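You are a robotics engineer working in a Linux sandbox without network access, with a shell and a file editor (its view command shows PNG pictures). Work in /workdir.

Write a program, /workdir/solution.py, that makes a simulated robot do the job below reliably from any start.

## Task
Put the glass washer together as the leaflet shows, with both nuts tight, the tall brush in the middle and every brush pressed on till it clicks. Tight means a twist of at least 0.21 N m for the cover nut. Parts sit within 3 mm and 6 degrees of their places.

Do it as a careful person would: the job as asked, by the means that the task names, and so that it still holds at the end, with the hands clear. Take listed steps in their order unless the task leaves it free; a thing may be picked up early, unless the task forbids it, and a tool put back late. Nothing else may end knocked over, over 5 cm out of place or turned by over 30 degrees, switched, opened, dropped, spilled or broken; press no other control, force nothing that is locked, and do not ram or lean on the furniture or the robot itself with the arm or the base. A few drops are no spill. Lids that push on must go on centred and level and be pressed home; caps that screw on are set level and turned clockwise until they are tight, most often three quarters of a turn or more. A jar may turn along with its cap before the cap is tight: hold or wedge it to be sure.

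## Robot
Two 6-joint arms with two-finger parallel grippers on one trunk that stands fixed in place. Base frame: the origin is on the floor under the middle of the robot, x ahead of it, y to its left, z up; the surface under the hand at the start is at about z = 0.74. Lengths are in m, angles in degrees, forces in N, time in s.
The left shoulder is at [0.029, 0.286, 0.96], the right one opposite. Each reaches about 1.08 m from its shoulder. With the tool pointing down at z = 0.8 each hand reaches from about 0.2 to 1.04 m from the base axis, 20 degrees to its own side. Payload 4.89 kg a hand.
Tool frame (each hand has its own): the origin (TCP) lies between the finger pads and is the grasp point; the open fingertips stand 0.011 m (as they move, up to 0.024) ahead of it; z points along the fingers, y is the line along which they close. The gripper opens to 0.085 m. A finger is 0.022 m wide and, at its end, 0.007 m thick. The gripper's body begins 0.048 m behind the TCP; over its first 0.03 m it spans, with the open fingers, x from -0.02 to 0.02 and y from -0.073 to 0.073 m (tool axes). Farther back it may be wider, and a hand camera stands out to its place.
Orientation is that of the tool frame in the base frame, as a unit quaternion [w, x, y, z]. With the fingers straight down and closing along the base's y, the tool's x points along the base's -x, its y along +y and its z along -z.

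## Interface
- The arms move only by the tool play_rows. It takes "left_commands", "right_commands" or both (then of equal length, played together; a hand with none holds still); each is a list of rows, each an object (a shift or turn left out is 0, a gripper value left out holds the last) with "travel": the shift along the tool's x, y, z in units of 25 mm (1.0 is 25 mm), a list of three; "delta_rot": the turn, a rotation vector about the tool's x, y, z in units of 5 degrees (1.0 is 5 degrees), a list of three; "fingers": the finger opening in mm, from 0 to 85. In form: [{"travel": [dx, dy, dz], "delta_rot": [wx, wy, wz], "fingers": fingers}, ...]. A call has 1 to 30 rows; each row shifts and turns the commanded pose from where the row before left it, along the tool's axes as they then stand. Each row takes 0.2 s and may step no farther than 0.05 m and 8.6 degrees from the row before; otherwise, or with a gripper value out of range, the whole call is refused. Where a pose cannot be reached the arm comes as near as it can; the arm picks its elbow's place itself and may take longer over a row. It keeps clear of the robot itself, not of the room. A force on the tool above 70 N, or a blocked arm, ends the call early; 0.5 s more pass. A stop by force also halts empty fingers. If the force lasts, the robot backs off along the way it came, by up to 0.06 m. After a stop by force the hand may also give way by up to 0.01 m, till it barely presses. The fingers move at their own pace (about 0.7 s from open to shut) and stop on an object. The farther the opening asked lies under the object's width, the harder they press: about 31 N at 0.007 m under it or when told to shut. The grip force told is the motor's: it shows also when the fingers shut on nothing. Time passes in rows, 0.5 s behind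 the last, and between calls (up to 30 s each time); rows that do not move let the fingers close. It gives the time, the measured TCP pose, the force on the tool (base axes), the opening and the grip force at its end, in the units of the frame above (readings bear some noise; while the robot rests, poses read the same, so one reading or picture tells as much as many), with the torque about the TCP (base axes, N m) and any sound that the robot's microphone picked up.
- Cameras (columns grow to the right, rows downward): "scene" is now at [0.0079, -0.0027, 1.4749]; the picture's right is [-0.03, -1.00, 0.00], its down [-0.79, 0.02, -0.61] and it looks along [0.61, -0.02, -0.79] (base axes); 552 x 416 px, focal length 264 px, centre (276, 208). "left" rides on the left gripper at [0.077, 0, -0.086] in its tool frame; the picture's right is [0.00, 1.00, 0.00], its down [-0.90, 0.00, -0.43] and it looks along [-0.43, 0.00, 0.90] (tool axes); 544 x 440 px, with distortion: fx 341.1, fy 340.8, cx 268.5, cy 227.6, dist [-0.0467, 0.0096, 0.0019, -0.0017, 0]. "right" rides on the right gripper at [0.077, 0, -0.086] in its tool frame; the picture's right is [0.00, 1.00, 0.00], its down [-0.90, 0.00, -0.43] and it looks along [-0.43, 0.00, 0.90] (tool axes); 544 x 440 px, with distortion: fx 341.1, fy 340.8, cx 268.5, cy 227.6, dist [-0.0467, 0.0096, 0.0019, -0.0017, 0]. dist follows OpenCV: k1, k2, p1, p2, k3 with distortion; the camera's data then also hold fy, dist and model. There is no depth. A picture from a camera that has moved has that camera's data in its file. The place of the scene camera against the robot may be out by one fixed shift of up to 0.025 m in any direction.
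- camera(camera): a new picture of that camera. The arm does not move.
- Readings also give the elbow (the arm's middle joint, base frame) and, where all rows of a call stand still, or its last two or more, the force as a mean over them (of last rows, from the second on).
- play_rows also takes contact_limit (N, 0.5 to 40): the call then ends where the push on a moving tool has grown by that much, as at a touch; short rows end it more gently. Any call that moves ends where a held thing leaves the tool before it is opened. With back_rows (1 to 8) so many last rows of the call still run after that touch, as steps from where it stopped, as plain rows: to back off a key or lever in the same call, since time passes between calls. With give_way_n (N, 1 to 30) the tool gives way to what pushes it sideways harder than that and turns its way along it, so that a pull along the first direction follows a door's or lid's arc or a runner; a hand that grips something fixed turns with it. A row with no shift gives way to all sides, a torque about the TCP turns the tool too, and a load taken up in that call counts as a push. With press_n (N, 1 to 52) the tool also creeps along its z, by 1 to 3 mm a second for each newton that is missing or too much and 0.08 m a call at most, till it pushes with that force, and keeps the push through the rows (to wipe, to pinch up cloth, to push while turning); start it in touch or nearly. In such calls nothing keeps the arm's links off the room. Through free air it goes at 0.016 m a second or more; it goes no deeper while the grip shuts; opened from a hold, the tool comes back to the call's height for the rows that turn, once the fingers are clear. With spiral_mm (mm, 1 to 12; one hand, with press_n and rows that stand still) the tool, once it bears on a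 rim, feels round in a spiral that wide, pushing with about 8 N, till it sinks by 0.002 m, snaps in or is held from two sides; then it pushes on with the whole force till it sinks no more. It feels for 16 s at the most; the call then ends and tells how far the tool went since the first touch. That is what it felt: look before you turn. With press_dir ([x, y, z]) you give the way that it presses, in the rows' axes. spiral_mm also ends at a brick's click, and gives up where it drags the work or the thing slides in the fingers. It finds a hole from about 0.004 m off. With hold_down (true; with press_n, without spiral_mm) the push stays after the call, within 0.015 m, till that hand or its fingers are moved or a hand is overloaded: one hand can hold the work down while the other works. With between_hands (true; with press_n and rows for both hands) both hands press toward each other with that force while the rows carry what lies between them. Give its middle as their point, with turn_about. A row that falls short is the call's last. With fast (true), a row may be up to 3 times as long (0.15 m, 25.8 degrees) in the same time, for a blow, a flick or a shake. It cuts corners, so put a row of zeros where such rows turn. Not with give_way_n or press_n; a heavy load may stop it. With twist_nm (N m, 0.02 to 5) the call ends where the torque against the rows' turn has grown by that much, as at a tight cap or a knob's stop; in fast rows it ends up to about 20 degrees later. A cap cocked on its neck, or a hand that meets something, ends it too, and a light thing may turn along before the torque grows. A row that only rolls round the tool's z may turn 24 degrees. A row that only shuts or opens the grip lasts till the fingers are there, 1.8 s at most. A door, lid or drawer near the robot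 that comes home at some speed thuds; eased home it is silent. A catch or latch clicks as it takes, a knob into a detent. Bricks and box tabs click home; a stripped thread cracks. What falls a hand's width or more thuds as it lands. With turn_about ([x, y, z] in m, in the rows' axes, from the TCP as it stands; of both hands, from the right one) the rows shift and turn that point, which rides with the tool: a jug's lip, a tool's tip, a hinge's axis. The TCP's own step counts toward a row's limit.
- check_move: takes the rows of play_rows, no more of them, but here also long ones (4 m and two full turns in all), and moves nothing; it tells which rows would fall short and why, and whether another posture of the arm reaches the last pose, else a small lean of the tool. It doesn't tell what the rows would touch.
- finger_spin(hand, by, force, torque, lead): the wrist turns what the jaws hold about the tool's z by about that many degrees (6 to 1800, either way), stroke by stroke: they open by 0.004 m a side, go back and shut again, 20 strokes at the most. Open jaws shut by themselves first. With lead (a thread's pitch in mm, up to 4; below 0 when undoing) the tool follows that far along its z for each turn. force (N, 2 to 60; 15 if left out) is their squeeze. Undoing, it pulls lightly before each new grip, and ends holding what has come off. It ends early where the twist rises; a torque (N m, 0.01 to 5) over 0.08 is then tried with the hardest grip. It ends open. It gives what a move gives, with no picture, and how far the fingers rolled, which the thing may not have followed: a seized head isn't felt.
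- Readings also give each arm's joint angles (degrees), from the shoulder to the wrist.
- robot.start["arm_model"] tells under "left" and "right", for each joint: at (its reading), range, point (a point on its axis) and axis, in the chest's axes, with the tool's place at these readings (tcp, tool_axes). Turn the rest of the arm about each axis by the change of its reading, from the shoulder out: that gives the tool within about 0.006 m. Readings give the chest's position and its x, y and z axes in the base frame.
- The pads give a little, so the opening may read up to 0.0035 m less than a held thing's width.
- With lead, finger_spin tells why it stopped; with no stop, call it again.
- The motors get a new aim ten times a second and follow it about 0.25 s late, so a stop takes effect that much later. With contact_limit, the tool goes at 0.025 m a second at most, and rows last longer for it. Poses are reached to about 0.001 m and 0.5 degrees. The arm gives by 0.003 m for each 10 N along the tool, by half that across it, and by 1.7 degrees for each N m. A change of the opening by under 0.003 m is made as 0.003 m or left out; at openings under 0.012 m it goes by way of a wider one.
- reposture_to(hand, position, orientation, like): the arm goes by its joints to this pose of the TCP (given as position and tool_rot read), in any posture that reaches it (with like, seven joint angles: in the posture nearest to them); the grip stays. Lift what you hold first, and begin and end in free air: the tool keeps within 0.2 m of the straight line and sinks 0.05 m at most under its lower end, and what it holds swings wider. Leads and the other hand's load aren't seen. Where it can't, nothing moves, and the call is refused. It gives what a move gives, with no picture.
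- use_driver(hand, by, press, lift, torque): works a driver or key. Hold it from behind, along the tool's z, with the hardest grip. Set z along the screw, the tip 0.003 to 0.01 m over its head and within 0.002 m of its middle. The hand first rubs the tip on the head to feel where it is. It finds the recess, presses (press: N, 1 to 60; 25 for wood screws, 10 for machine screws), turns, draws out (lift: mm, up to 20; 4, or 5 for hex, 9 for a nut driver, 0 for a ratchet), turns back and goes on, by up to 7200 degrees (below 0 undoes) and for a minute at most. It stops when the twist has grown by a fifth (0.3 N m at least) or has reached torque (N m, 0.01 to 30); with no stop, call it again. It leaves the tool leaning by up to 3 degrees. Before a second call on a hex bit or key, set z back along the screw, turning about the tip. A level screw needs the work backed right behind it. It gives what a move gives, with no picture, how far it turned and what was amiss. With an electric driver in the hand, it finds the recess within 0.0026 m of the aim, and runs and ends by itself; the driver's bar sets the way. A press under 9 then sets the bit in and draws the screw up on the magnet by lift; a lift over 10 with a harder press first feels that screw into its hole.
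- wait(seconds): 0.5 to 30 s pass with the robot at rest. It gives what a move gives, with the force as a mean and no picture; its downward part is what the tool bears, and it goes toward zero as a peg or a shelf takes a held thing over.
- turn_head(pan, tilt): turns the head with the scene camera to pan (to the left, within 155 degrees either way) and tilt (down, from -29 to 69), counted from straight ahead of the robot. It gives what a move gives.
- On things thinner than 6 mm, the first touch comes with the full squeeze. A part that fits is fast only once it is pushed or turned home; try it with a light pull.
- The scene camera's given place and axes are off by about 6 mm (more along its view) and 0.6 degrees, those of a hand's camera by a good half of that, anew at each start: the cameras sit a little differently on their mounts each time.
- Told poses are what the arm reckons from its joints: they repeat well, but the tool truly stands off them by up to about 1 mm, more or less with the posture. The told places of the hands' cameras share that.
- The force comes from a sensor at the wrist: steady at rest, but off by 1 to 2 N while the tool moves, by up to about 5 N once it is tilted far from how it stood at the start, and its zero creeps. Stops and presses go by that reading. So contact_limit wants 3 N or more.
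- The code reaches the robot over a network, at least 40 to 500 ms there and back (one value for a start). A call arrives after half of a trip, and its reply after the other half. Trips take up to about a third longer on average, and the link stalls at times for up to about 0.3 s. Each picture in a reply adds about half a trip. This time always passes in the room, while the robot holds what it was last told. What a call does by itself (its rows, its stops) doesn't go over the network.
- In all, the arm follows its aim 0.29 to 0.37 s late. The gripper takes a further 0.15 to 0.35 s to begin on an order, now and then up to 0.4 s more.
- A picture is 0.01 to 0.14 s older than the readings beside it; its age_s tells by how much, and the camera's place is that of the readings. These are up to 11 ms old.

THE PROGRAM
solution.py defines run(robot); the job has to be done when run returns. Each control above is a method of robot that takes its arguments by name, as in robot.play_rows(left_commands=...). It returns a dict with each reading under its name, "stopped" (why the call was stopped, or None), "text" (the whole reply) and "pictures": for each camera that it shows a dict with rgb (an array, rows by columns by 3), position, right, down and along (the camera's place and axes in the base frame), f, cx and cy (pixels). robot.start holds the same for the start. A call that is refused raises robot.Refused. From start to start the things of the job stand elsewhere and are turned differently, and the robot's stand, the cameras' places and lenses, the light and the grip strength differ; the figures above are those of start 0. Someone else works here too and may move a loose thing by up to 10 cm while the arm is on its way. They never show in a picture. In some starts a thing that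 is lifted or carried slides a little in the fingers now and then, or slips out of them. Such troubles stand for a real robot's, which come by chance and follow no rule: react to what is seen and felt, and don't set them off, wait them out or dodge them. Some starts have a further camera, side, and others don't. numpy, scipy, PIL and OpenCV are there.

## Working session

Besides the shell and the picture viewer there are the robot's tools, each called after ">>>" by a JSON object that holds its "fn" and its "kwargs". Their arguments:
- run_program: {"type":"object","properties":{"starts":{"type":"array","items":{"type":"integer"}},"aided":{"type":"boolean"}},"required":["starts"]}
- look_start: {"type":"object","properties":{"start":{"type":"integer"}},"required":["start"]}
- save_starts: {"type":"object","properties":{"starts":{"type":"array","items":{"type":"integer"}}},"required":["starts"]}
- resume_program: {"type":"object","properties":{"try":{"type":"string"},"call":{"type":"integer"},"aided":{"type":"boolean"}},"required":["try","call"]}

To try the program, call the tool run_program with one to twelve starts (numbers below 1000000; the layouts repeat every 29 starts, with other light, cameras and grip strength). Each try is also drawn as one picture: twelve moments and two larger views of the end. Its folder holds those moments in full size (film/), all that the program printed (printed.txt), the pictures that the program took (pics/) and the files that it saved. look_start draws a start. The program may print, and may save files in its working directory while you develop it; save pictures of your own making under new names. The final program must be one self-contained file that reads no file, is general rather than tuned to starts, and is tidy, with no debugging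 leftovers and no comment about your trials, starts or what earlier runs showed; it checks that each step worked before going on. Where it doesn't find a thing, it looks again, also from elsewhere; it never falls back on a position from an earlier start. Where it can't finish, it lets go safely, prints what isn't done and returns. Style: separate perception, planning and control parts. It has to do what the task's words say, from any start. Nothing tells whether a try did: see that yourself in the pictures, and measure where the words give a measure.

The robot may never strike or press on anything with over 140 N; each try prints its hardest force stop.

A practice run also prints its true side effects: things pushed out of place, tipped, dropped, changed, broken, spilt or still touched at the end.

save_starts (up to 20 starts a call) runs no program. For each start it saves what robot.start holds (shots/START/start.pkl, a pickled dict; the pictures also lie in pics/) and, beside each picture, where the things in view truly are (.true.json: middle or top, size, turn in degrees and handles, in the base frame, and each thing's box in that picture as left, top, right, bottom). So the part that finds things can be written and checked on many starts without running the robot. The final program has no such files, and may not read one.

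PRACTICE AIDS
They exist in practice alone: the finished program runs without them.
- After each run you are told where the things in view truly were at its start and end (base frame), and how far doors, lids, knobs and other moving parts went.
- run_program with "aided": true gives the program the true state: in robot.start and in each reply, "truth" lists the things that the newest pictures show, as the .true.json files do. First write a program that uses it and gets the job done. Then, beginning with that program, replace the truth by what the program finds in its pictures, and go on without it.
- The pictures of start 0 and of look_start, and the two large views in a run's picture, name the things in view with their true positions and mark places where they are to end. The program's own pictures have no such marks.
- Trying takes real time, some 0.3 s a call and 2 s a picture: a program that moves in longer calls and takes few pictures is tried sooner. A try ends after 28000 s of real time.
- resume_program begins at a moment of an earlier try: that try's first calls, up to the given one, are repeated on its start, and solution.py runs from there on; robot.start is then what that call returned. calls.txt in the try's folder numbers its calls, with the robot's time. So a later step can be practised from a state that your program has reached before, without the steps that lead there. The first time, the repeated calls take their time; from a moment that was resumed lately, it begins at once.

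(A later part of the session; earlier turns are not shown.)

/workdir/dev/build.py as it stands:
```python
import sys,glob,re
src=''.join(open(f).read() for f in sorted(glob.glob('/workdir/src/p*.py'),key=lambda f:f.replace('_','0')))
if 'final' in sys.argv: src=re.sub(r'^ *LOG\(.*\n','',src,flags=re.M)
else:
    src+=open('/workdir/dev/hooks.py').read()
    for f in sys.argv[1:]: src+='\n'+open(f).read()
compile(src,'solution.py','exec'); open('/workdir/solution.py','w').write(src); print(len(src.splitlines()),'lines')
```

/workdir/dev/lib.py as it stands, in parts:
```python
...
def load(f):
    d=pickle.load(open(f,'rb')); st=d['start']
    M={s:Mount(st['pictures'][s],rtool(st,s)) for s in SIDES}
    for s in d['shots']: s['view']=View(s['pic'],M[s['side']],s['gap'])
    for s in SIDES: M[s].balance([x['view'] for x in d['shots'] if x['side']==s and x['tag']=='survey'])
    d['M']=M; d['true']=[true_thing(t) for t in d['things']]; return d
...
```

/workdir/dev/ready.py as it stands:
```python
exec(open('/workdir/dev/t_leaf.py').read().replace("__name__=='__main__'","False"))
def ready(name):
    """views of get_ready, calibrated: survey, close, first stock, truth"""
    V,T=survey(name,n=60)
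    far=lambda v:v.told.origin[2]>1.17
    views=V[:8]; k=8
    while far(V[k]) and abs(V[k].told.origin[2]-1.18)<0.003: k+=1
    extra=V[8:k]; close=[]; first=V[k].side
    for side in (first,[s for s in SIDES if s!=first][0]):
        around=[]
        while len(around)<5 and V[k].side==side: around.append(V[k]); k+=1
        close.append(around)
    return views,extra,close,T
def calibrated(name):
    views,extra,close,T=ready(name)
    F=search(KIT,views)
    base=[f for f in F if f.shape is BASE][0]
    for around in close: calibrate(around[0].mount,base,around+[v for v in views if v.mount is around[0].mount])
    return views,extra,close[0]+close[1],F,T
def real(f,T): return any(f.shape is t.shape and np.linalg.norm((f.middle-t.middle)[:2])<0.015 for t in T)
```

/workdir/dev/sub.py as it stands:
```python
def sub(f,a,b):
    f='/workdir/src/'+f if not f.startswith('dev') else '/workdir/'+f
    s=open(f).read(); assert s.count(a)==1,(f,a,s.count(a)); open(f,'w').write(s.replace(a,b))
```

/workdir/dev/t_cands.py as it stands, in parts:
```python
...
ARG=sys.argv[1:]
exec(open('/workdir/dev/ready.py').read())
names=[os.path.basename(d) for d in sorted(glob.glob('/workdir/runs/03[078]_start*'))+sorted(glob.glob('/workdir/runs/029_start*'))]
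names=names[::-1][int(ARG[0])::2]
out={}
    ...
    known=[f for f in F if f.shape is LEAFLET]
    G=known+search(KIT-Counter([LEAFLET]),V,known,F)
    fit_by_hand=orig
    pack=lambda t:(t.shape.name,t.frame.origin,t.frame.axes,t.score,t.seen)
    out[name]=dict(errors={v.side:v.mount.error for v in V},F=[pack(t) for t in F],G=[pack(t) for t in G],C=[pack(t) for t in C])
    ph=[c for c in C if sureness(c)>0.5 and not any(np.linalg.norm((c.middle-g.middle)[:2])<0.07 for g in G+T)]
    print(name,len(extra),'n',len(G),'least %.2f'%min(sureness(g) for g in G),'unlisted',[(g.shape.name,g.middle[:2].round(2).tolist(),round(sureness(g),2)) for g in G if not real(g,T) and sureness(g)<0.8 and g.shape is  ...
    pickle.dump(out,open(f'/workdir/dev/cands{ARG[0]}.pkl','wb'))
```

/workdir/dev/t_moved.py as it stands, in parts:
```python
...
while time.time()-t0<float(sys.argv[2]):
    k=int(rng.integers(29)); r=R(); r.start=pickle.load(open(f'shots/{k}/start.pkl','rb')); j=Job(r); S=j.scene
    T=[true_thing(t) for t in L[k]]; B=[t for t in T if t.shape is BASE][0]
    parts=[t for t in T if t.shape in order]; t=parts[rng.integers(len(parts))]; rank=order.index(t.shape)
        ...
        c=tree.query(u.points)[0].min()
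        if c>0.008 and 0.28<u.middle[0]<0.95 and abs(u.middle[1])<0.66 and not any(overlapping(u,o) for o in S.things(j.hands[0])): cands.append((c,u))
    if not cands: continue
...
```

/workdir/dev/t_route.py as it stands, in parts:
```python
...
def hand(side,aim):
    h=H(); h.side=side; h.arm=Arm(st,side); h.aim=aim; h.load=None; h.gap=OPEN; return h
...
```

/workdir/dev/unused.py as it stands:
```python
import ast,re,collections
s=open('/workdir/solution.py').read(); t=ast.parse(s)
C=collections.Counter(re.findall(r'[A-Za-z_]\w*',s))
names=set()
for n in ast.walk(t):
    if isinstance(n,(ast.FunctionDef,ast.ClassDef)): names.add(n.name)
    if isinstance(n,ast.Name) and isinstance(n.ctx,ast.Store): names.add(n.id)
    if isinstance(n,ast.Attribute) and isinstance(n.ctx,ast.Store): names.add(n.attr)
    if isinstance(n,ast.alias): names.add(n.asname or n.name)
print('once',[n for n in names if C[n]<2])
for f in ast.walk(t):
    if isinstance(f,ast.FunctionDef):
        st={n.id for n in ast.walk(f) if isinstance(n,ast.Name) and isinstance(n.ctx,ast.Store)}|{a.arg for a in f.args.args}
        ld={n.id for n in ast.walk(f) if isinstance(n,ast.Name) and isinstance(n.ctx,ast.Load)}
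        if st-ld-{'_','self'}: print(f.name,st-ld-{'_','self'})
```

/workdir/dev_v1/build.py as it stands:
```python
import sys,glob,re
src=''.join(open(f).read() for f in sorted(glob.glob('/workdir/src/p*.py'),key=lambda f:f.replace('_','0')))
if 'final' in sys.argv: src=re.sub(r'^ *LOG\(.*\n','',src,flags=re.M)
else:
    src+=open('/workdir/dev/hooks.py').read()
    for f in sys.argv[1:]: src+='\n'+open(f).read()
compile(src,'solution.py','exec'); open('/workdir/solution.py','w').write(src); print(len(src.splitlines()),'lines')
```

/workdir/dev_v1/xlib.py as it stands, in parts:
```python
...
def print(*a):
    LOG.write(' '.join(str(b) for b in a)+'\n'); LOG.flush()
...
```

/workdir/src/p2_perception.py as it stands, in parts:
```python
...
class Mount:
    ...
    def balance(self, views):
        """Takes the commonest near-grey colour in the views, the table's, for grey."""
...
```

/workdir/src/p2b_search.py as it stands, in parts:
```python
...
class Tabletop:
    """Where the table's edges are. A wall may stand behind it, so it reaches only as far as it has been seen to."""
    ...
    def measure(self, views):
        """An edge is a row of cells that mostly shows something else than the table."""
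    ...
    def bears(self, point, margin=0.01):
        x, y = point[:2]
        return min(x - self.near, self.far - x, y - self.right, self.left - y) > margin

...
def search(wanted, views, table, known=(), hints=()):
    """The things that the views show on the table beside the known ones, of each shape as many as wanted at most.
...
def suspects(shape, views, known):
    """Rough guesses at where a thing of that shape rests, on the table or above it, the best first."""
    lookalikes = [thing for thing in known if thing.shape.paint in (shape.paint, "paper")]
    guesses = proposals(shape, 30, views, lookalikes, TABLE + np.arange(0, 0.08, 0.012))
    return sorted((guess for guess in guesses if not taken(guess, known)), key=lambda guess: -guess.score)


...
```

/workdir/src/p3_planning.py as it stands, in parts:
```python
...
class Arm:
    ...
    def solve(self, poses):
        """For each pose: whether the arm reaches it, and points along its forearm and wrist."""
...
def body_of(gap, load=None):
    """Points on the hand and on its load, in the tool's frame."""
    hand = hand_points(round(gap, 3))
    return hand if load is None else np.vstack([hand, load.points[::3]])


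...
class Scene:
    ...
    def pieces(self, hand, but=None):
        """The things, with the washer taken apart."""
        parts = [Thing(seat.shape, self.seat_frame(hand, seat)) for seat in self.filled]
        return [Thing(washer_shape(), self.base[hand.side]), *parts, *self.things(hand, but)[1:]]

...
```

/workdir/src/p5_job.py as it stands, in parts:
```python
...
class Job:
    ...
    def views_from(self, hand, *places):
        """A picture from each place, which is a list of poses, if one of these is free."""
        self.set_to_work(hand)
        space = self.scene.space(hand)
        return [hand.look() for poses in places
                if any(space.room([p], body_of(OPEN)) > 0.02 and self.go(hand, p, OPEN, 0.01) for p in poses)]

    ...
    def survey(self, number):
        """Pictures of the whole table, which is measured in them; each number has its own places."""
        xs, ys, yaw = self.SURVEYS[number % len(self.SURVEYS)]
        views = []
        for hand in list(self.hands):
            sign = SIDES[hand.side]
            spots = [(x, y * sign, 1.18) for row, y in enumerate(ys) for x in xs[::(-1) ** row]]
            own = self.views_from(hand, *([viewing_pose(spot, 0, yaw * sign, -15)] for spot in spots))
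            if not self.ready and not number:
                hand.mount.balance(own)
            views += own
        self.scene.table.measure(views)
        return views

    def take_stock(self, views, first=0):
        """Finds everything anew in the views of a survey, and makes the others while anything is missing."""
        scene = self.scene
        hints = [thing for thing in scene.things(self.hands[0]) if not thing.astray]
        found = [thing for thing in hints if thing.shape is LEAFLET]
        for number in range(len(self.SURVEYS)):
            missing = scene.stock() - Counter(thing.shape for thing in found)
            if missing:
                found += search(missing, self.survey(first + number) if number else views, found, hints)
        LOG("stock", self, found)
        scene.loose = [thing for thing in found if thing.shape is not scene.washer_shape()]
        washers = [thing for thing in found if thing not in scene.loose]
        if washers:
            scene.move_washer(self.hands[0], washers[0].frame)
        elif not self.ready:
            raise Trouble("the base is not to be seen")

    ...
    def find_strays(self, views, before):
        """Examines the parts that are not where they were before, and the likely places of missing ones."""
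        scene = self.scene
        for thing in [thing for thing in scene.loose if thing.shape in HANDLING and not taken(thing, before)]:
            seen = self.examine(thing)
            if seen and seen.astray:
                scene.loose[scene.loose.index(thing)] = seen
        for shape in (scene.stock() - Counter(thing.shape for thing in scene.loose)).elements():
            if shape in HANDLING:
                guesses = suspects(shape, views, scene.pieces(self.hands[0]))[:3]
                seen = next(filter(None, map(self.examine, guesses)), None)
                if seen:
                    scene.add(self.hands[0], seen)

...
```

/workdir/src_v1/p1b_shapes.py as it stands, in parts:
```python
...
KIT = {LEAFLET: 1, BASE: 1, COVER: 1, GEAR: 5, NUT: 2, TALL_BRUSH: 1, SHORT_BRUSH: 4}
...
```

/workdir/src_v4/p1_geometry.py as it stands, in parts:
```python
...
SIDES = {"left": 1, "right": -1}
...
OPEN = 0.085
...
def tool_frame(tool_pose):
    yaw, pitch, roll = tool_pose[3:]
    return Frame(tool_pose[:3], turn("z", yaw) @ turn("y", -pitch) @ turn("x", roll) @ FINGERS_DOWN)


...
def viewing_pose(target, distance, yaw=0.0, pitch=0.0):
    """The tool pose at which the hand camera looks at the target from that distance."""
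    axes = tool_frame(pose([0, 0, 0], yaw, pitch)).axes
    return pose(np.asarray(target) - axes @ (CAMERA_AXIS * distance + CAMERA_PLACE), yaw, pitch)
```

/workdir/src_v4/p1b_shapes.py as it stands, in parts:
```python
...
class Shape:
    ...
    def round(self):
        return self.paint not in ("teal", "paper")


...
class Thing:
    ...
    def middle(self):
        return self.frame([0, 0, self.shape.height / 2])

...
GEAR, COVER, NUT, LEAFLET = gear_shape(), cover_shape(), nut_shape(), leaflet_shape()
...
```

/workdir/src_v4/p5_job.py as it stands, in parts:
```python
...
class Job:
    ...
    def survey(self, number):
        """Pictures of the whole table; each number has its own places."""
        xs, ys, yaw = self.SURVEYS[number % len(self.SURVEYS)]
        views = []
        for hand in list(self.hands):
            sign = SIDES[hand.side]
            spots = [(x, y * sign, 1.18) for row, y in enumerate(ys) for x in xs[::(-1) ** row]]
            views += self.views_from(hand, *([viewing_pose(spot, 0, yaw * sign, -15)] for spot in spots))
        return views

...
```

```bash
cd /workdir; python - <<'EOF'
exec(open('/workdir/dev/sub.py').read())
sub('p5_job.py','''        """Pictures of the whole table, which is measured in them; each number has its own places."""''','''        """Pictures of the whole table; each number has its own places."""''')
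sub('p5_job.py','''            own = self.views_from(hand, *([viewing_pose(spot, 0, yaw * sign, -15)] for spot in spots))
            if not self.ready and not number:
                hand.mount.balance(own)
            views += own
        self.scene.table.measure(views)
        return views''','''            views += self.views_from(hand, *([viewing_pose(spot, 0, yaw * sign, -15)] for spot in spots))
        return views''')
sub('p5_job.py','''                found += search(missing, self.survey(first + number) if number else views, found, hints)
''','''                views = self.survey(first + number) if number else views
                scene.table.measure(views)
                found += search(missing, views, scene.table, found, hints)
''')
sub('p5_job.py','''                guesses = suspects(shape, views, scene.pieces(self.hands[0]))[:3]
                seen = next(filter(None, map(self.examine, guesses)), None)
''','''                guesses = suspects(shape, views, scene.pieces(self.hands[0]))
                guesses = [guess for guess in guesses if scene.table.bears(guess.middle)][:3]
                seen = next(filter(None, map(self.examine, guesses)), None)
''')
EOF
cat > dev/t_wall.py <<'EOF'
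exec(open('/workdir/dev/lib.py').read())
class R: pass
mx=0
for k in range(29):
    r=R(); r.start=pickle.load(open(f'shots/{k}/start.pkl','rb')); j=Job(r)
    mx=max(mx,*[h.aim[0] for h in j.hands])
    if k in (0,5,12):
      for xs,ys,yaw in Job.SURVEYS:
        out=[]
        for h in j.hands:
            s=SIDES[h.side]
            for y in ys:
                p=viewing_pose((xs[-1],y*s,1.18),0,yaw*s,-15); ok,links=h.arm.solve(p[None])
                out.append('%d %.3f/%.3f'%(ok[0],tool_frame(p)(body_of(OPEN))[:,0].max(),links[...,0].max()+0.055))
        print(k,out)
print(mx)
EOF
python dev/t_wall.py; cat runs/038_start157/calls.txt | grep -n -i -B3 -A3 "force\b.*stop\|above 70\|88" | head -40
```

```text
0 ['1 0.830/0.829', '1 0.830/0.829', '1 0.830/0.829', '1 0.830/0.829']
0 ['1 0.910/0.909', '1 0.910/0.909', '0 0.910/0.855', '1 0.910/0.909', '1 0.910/0.909', '0 0.910/0.854']
0 ['1 0.748/0.748', '1 0.748/0.748', '0 0.748/0.732', '1 0.748/0.748', '1 0.748/0.748', '0 0.748/0.735']
5 ['1 0.830/0.829', '1 0.830/0.829', '1 0.830/0.829', '1 0.830/0.829']
5 ['1 0.910/0.909', '1 0.910/0.909', '0 0.910/0.861', '1 0.910/0.909', '1 0.910/0.909', '0 0.910/0.859']
5 ['1 0.748/0.748', '1 0.748/0.748', '0 0.748/0.732', '1 0.748/0.748', '1 0.748/0.748', '0 0.748/0.734']
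12 ['1 0.830/0.829', '1 0.830/0.829', '1 0.830/0.829', '1 0.830/0.829']
12 ['1 0.910/0.909', '1 0.910/0.909', '0 0.910/0.857', '1 0.910/0.909', '1 0.910/0.909', '0 0.910/0.863']
12 ['1 0.748/0.748', '1 0.748/0.748', '0 0.748/0.727', '1 0.748/0.748', '1 0.748/0.748', '0 0.748/0.736']
0.6929
85-85 158.2 s camera
86-86 161.3 s check_move
87-87 164.8 s play_rows
88:88 165.0 s camera
89-89 166.2 s play_rows
90-90 166.3 s check_move
91-91 169.2 s play_rows
--
100-100 184.2 s play_rows
101-101 185.4 s play_rows
102-102 185.8 s check_move
103:103 188.5 s play_rows
104:104 188.7 s camera
105-105 191.7 s check_move
106-106 194.9 s play_rows
107-107 195.1 s camera
--
185-185 331.4 s play_rows
186-186 332.6 s play_rows
187-187 332.8 s camera
188:188 334.2 s play_rows
189-189 335.2 s play_rows
190-190 336.3 s play_rows
191-191 339.0 s play_rows
--
285-285 633.0 s play_rows
286-286 635.2 s play_rows
287-287 656.5 s finger_spin
288:288 661.9 s play_rows
289-289 682.9 s finger_spin
290:290 688.3 s play_rows
291-291 709.2 s finger_spin
292-292 714.6 s play_rows
293-293 715.7 s play_rows
--
343-343 872.7 s check_move
344-344 875.1 s play_rows
345-345 875.5 s camera
346:346 884.5 s check_move
347:347 888.0 s play_rows
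```

```bash
cd /workdir; grep -n "search(\|Space(\|inland\|ways(" dev/*.py | cut -c1-160; nproc
python - <<'EOF'
s=open('dev/ready.py').read()
s=s.replace("    F=search(KIT,views)","    global TB\n    TB=Tabletop(); TB.measure(views); F=search(KIT,views,TB)")
open('dev/ready.py','w').write(s)
s=open('dev/t_cands.py').read()
s=s.replace("G=known+search(KIT-Counter([LEAFLET]),V,known,F)","T0=replace(TB); TB.measure(V); G=known+search(KIT-Counter([LEAFLET]),V,TB,known,F)")
s=s.replace("out[name]=dict(","out[name]=dict(table=(TB.near,TB.far,TB.right,TB.left),").replace("print(name,len(extra),","print(name,np.round([T0.near,T0.far,T0.right,T0.left],2),'same' if max(abs(T0.near-TB.near),abs(T0.far-TB.far),abs(T0.left-TB.left),abs(T0.right-TB.right))<0.013 else np.round([TB.near,TB.far,TB.right,TB.left],2),len(extra),")
s=s.replace("[int(ARG[0])::2]","[int(ARG[0])::int(ARG[1])]")
open('dev/t_cands.py','w').write(s)
EOF
(OMP_NUM_THREADS=1 python dev/t_cands.py 0 2 > /tmp/c0.txt 2>&1 &) ; OMP_NUM_THREADS=1 timeout 570 python dev/t_cands.py 1 2 > /tmp/c1.txt 2>&1; cat /tmp/c0.txt /tmp/c1.txt | cut -c1-230
```

```text
dev/ready.py:16:    F=search(KIT,views)
dev/stats.py:24:    elif len(sys.argv)<3 or re.search(sys.argv[2],t): v=sorted(v); print(k,t,'n',len(v),'med',abs(v[len(v)//2][0]),'worst',['%s@%s:%s'%(abs(a),b
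dev/sum2.py:11:            m=re.search(r'n (\d) (None|moved.*sc (\S+) tilt (\d+) floor (\S+) astray (\d)( TRUE d=\[(.*)\] tilt (\d+))?)',t)
dev/t_cands.py:16:    G=known+search(KIT-Counter([LEAFLET]),V,known,F)
dev/t_case.py:6:    i=[n for n,l in enumerate(lines) if ' examined ' in l][w]; l=lines[i]; p=int(re.search(r' p(\d+)\]',l)[1])
dev/t_case.py:7:    m=re.search(r'examined \w (.*) \[(.*)\] \S+ n (\d)',l); sh=SH[m[1]]; spot=np.array(eval('['+m[2]+']')); V=d['V'][p-int(m[3])+1:p+1]
dev/t_kit.py:10:        F=search(KIT,V)
dev/t_kit2.py:35:        F=search(KIT,V)
dev/t_leaf2.py:10:        t=[t for t in T if t.shape is LEAFLET][0]; F=search(Counter([LEAFLET]),V)
dev/t_ph.py:5:G=search(KIT-Counter([LEAFLET]),V,known,F)
dev/t_survey.py:17:    t0=time.time(); th=search(KIT,vs); print(f,'%.1fs'%(time.time()-t0),compare(th,d['true']),sorted('%.2f%s'%(sureness(t),t.shape.name[0]) f
dev/t_survey.py:23:    t0=time.time(); th=search(KIT,vs); print('   CAL %.1fs'%(time.time()-t0),compare(th,d['true']))
dev/t_survey2.py:11:    t0=time.time(); th=search(KIT,V[:8]); print(name,len(th),len(true),'%.1fs'%(time.time()-t0),compare(th,true),'min',sorted('%.2f%s'%(sure
2
029_start123 [ 0.32  1.03 -0.6   0.85] same 0 n 15 least 0.77 unlisted [] | rivals []
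029_start121 [ 0.31  1.04 -0.75  0.55] same 0 n 15 least 0.81 unlisted [] | rivals []
029_start119 [ 0.32  1.04 -0.6   0.74] same 0 n 15 least 0.80 unlisted [] | rivals []
029_start117 [ 0.27  1.02 -0.71  0.6 ] same 0 n 15 least 0.79 unlisted [] | rivals []
029_start115 [ 0.22  0.97 -0.75  0.55] same 0 n 15 least 0.80 unlisted [] | rivals []
029_start113 [ 0.42  1.03 -0.66  0.85] same 0 n 15 least 0.65 unlisted [] | rivals []
038_start158 [ 0.27  1.02 -0.7   0.6 ] same 26 n 15 least 0.83 unlisted [] | rivals []
038_start156 [ 0.22  0.97 -0.65  0.65] same 0 n 15 least 0.76 unlisted [] | rivals []
038_start154 [ 0.22  0.97 -0.61  0.7 ] same 0 n 15 least 0.80 unlisted [] | rivals []
038_start152 [ 0.31  1.03 -0.6   0.75] same 0 n 15 least 0.76 unlisted [] | rivals []
038_start150 [ 0.32  1.04 -0.76  0.55] [ 0.32  1.06 -0.75  0.55] 0 n 15 least 0.73 unlisted [] | rivals []
038_start148 [ 0.32  1.04 -0.6   0.74] same 0 n 15 least 0.82 unlisted [] | rivals []
037_start163 [ 0.22  0.97 -0.75  0.55] same 0 n 15 least 0.77 unlisted [] | rivals []
037_start145 [ 0.32  1.04 -0.65  0.65] [ 0.32  1.07 -0.65  0.65] 0 n 15 least 0.75 unlisted [] | rivals []
037_start143 [ 0.22  0.97 -0.61  0.74] same 0 n 15 least 0.79 unlisted [] | rivals []
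037_start141 [ 0.28  1.03 -0.61  0.74] same 0 n 15 least 0.75 unlisted [] | rivals []
037_start139 [ 0.32  1.03 -0.56  0.76] same 0 n 15 least 0.73 unlisted [] | rivals []
037_start137 [ 0.27  1.02 -0.6   0.7 ] same 0 n 15 least 0.75 unlisted [] | rivals []
030_start135 [ 0.22  0.96 -0.66  0.65] same 0 n 15 least 0.80 unlisted [] | rivals []
030_start133 [ 0.31  1.04 -0.6   0.72] same 0 n 15 least 0.79 unlisted [] | rivals []
030_start131 [ 0.22  0.97 -0.65  0.65] [ 0.22  0.97 -0.65  0.72] 0 n 15 least 0.79 unlisted [] | rivals []
030_start129 [ 0.27  1.03 -0.7   0.6 ] same 0 n 15 least 0.79 unlisted [] | rivals []
030_start127 [ 0.22  0.97 -0.65  0.66] same 0 n 15 least 0.75 unlisted [] | rivals []
030_start125 [ 0.22  0.97 -0.6   0.74] same 0 n 15 least 0.81 unlisted [] | rivals []
029_start122 [ 0.22  0.97 -0.6   0.74] same 0 n 15 least 0.84 unlisted [] | rivals []
029_start120 [ 0.22  0.97 -0.7   0.6 ] same 0 n 15 least 0.82 unlisted [] | rivals []
029_start118 [ 0.32  1.04 -0.65  0.85] same 26 n 15 least 0.79 unlisted [] | rivals []
029_start116 [ 0.32  1.04 -0.66  0.65] [ 0.32  1.04 -0.65  0.72] 0 n 15 least 0.82 unlisted [] | rivals []
029_start114 [ 0.22  0.98 -0.6   0.75] same 0 n 15 least 0.75 unlisted [] | rivals []
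029_start112 [ 0.26  1.03 -0.61  0.74] same 0 n 15 least 0.74 unlisted [] | rivals []
038_start157 [ 0.22  0.97 -0.75  0.55] same 0 n 15 least 0.68 unlisted [] | rivals []
038_start155 [ 0.22  0.97 -0.7   0.6 ] same 0 n 15 least 0.76 unlisted [] | rivals []
038_start153 [ 0.32  1.03 -0.6   0.74] [ 0.32  1.07 -0.6   0.74] 0 n 15 least 0.78 unlisted [] | rivals []
038_start151 [ 0.22  0.97 -0.6   0.71] same 0 n 15 least 0.83 unlisted [] | rivals []
038_start149 [ 0.22  0.97 -0.7   0.59] same 0 n 15 least 0.84 unlisted [] | rivals []
038_start147 [ 0.31  1.04 -0.65  0.85] [ 0.32  1.05 -0.65  0.72] 0 n 15 least 0.80 unlisted [] | rivals []
037_start146 [ 0.27  1.02 -0.7   0.61] same 0 n 15 least 0.78 unlisted [] | rivals []
037_start144 [ 0.22  0.97 -0.75  0.55] same 0 n 15 least 0.76 unlisted [] | rivals []
037_start142 [ 0.42  1.04 -0.65  0.71] same 0 n 15 least 0.75 unlisted [] | rivals []
037_start140 [ 0.27  1.03 -0.61  0.74] same 0 n 15 least 0.79 unlisted [] | rivals []
037_start138 [ 0.26  1.02 -0.6   0.75] same 0 n 15 least 0.69 unlisted [] | rivals []
037_start136 [ 0.22  0.97 -0.6   0.74] same 0 n 15 least 0.73 unlisted [] | rivals []
030_start134 [ 0.21  0.97 -0.75  0.55] same 0 n 15 least 0.78 unlisted [] | rivals []
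030_start132 [ 0.32  1.03 -0.65  0.66] [ 0.32  1.06 -0.65  0.65] 0 n 15 least 0.80 unlisted [] | rivals []
030_start130 [ 0.32  1.04 -0.6   0.74] same 0 n 15 least 0.80 unlisted [] | rivals []
030_start128 [ 0.22  0.98 -0.75  0.55] same 0 n 15 least 0.72 unlisted [] | rivals []
030_start126 [ 0.22  0.98 -0.71  0.61] same 0 n 15 least 0.80 unlisted [] | rivals []
030_start124 [ 0.32  1.03 -0.6   0.74] [ 0.32  1.07 -0.6   0.75] 0 n 15 least 0.81 unlisted [] | rivals []
```

```bash
cd /workdir; python - <<'EOF'
import pickle
T={}
for f in ('dev/cands0.pkl','dev/cands1.pkl'):
    for n,d in pickle.load(open(f,'rb')).items():
        k=int(n.split('start')[1])%29; t=d['table']
        T[k]=t if k not in T else (max(T[k][0],t[0]),min(T[k][1],t[1]),max(T[k][2],t[2]),min(T[k][3],t[3]))
print(len(T)); pickle.dump(T,open('dev/tables.pkl','wb'))
for f in ('dev/t_plan.py','dev/t_moved.py'):
    s=open(f).read().replace("S=j.scene\n","S=j.scene; S.table=Tabletop(*pickle.load(open('dev/tables.pkl','rb'))[k])\n")
    s=s.replace("0.28<u.middle[0]<0.95 and abs(u.middle[1])<0.66","S.table.bears(u.middle,0.035) and u.middle[0]<0.95")
    open(f,'w').write(s)
EOF
(OMP_NUM_THREADS=1 python dev/t_moved.py 5 420 > /tmp/m.txt 2>&1 &); OMP_NUM_THREADS=1 timeout 560 python dev/t_plan.py 2>&1 | cut -c1-260; cat /tmp/m.txt
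```

```text
29
0 77s tighten (True, np.float64(45.0)) | ho z 0.85 | put short brush 3 high 133 | put short brush 3 6s
1 54s tighten (True, np.float64(30.0)) | tighten (True, np.float64(45.0)) | ho z 0.85
2 60s tighten (True, np.float64(45.0)) | tighten (True, np.float64(45.0)) | ho z 0.85
3 57s tighten (True, np.float64(75.0)) | tighten (True, np.float64(45.0)) | ho z 0.85
4 42s tighten (True, np.float64(45.0)) | tighten (True, np.float64(30.0)) | ho z 0.85 | put short brush 3 high 200 | put short brush 3 5s
5 60s tighten (True, np.float64(45.0)) | tighten (True, np.float64(30.0)) | ho z 0.85 | put short brush 2 high 133 | put short brush 2 5s
6 53s tighten (True, np.float64(60.0)) | ho z 0.85
7 51s tighten (True, np.float64(60.0)) | ho z 0.85 | put short brush 4 high 133
8 43s tighten (True, np.float64(45.0)) | tighten (True, np.float64(45.0)) | ho z 0.85
9 51s gear:l(0.30,0.32) [  0. -10.   0.] r30 | tighten (True, np.float64(75.0)) | ho z 0.85 | put short brush 1 high 133
Counter({'gear': 142, 'short brush': 134, 'nut': 52, 'tall brush': 22, 'cover': 17}) Counter()
```

```bash
cd /workdir; (OMP_NUM_THREADS=1 timeout 570 python dev/t_plan.py 26 12 23 28 18 19 10 11 13 14 > /tmp/p1.txt 2>&1 &); OMP_NUM_THREADS=1 timeout 570 python dev/t_plan.py 15 16 17 20 21 22 24 25 27 2>&1 | cut -c1-260; sleep 20; cut -c1-260 /tmp/p1.txt
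```

```text
15 42s gear:l(0.29,0.28) [  0. -10.   0.] r30 | tighten (False, np.float64(15.0))
16 48s tighten (True, np.float64(45.0)) | tighten (True, np.float64(0.0)) | ho z 0.85
17 44s tighten (True, np.float64(60.0)) | tighten (True, np.float64(75.0)) | ho z 0.85 | put short brush 4 high 133
20 62s tighten (True, np.float64(60.0)) | ho z 0.85 | give high 150 | give 5s
21 56s tighten (True, np.float64(60.0)) | tighten (True, np.float64(90.0)) | ho z 0.85 | put short brush 4 high 133
22 54s tighten (True, np.float64(60.0)) | ho z 0.85 | put short brush 4 high 134
24 48s ho z 0.85 | put short brush 1 high 133 | put short brush 3 high 134
25 51s tighten (True, np.float64(45.0)) | tighten (True, np.float64(75.0)) | ho z 0.85
27 42s gear:r(0.31,-0.32) [  0. -10.   0.] r30 | gear:l(0.30,0.28) [  0. -10.   0.] r30 | tighten (True, np.float64(60.0)) | tighten (True, np.float64(45.0)) | ho z 0.85
26 75s ho z 0.85 | put short brush 1 high 134
12 74s put gear 5 4s | tighten (True, np.float64(45.0)) | ho z 0.85 | give high 200 | give 8s | put short brush 1 high 134
23 46s tighten (True, np.float64(60.0)) | ho z 0.85
28 41s tighten (True, np.float64(45.0)) | nut:r(0.32,-0.36) [  0. -10.   0.] r30 | tighten (True, np.float64(30.0)) | ho z 0.85
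18 39s tighten (True, np.float64(45.0)) | ho z 0.85
19 20s tighten (True, np.float64(60.0)) | tighten (True, np.float64(45.0)) | ho z 0.85
10 53s tighten (True, np.float64(45.0)) | ho z 0.85
11 75s tighten (True, np.float64(45.0)) | tighten (True, np.float64(45.0)) | ho z 0.85 | put short brush 1 high 184 | put short brush 1 10s
```

```bash
cd /workdir; python dev/build.py final; python dev/unused.py; awk 'length>120' solution.py; cp solution.py solution_v9_final.py.bak; md5sum solution.py; diff solution_v8_final.py.bak solution.py; tail -3 /tmp/p1.txt | cut -c1-200
```

```text
1915 lines
once ['__call__', '__matmul__', 'run', '__post_init__']
7355d243074e5c8afe8608ef992d2b6e  solution.py
460c460
<         """For each paint, the pixels that have it."""
---
>         """For each paint, the pixels that have it; "beyond" marks what may lie past the table's edge."""
468,469c468,471
<         return {"paper": ((lightness > 1.27) | clipped) & (warmth < 0.3),
<                 "teal": (red < 0.76 * green) & (green > 0.25 * table),
---
>         teal = (red < 0.76 * green) & (green > 0.25 * table)
>         return {"beyond": ((np.abs(warmth) > 0.12) | (green < 0.7 * table)) & ~teal & ~clipped,
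>                 "paper": ((lightness > 1.27) | clipped) & (warmth < 0.3),
>                 "teal": teal,
707a710,736
> @dataclass
> class Tabletop:
>     """Where the table's edges are. A wall may stand behind it, so it reaches only as far as it has been seen to."""
>     near: float = 0.20
>     far: float = 0.85
>     right: float = -0.85
>     left: float = 0.85
> 
>     def measure(self, views):
>         """An edge is a row of cells that mostly shows something else than the table."""
>         xs, ys, beyond = GRID[:, 0, 0], GRID[0, :, 1], paint_map(views, "beyond", TABLE, ())
>         rows = beyond[:, np.abs(ys) < 0.55].mean(axis=1)
>         self.near = max(xs[(rows > 0.1) & (xs < 0.55)], default=self.near)
>         self.far = min(xs[(rows > -0.1) & (xs >= self.far)], default=xs[-1])
>         columns = beyond[(xs > self.near) & (xs < self.far)].mean(axis=0)
>         self.right = max(ys[(columns > 0.5) & (ys < 0)], default=self.right)
>         self.left = min(ys[(columns > 0.5) & (ys > 0)], default=self.left)
> 
>     def bears(self, point, margin=0.01):
>         x, y = point[:2]
>         return min(x - self.near, self.far - x, y - self.right, self.left - y) > margin
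> 
>     def inland(self, point):
>         """Whether what falls there stays on the table and within reach."""
>         return self.bears(point, 0.08) and 0.33 < point[0] < 0.85 and abs(point[1]) < 0.55
> 
> 
756,757c785,786
< def search(wanted, views, known=(), hints=()):
<     """The things that the views show beside the known ones, of each shape as many as are wanted at most.
---
> def search(wanted, views, table, known=(), hints=()):
>     """The things that the views show on the table beside the known ones, of each shape as many as wanted at most.
766c795
<         fits = [fit_by_hand(guess, views, others) for guess in guesses]
---
>         fits = [fit_by_hand(guess, views, others) for guess in guesses if table.bears(guess.middle)]
893,898c922
< def inland(point):
<     """Whether what falls there stays on the table and within reach."""
<     return 0.33 < point[0] < 0.85 and abs(point[1]) < 0.55
< 
< 
< def ways(start, goal, height_cost):
---
> def ways(start, goal, height_cost, table):
905c929
<         for corner in filter(inland, corners):
---
>         for corner in filter(table.inland, corners):
926c950
<     """The room that an arm has among some points."""
---
>     """The room that an arm has among some points, and in front of the wall behind the table."""
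927a952
>     WALL_GAP = 0.03
929,930c954,955
<     def __init__(self, arm, points):
<         self.arm, self.tree = arm, cKDTree(points)
---
>     def __init__(self, arm, points, table):
>         self.arm, self.tree, self.table = arm, cKDTree(points), table
933c958,959
<         return np.minimum(self.tree.query(points, distance_upper_bound=limit)[0], limit).min(axis=-1)
---
>         to_wall = np.minimum(self.table.far + self.WALL_GAP - points[..., 0], limit)
>         return np.minimum(self.tree.query(points, distance_upper_bound=limit)[0], to_wall).min(axis=-1)
978c1004
<         for way in ways(start, goal, height_cost):
---
>         for way in ways(start, goal, height_cost, self.table):
1130a1157
>         self.table = Tabletop()
1177c1204
<         return Space(hand.arm, points[points[:, 2] >= above])
---
>         return Space(hand.arm, points[points[:, 2] >= above], self.table)
1245c1272
<         for x, y, lift, swing in sorted(spots, key=cost):
---
>         for x, y, lift, swing in sorted(filter(self.table.inland, spots), key=cost):
1251,1252c1278,1279
<                 apart = Space(taker.arm, tool_frame(poses[0])(body_of(self.HANDOVER_GAP))).room(poses[1:], bodies[1])
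<                 return poses[0] if apart > 0.004 else None
---
>                 beside_giver = Space(taker.arm, tool_frame(poses[0])(body_of(self.HANDOVER_GAP)), self.table)
>                 return poses[0] if beside_giver.room(poses[1:], bodies[1]) > 0.004 else None
1264c1291
<             for x, y in product(np.arange(0.38, 0.82, 0.03), np.arange(-0.51, 0.52, 0.03)):
---
>             for x, y in filter(self.table.inland, product(np.arange(0.38, 0.82, 0.03), np.arange(-0.51, 0.52, 0.03))):
1524c1551,1553
<                 found += search(missing, self.survey(first + number) if number else views, found, hints)
---
>                 views = self.survey(first + number) if number else views
>                 scene.table.measure(views)
>                 found += search(missing, views, scene.table, found, hints)
1557c1586,1587
<                 guesses = suspects(shape, views, scene.pieces(self.hands[0]))[:3]
---
>                 guesses = suspects(shape, views, scene.pieces(self.hands[0]))
>                 guesses = [guess for guess in guesses if scene.table.bears(guess.middle)][:3]
10 53s tighten (True, np.float64(45.0)) | ho z 0.85
11 75s tighten (True, np.float64(45.0)) | tighten (True, np.float64(45.0)) | ho z 0.85 | put short brush 1 high 184 | put short brush 1 10s
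13 57s tighten (True, np.float64(45.0)) | tighten (True, np.float64(30.0)) | ho z 0.85
```

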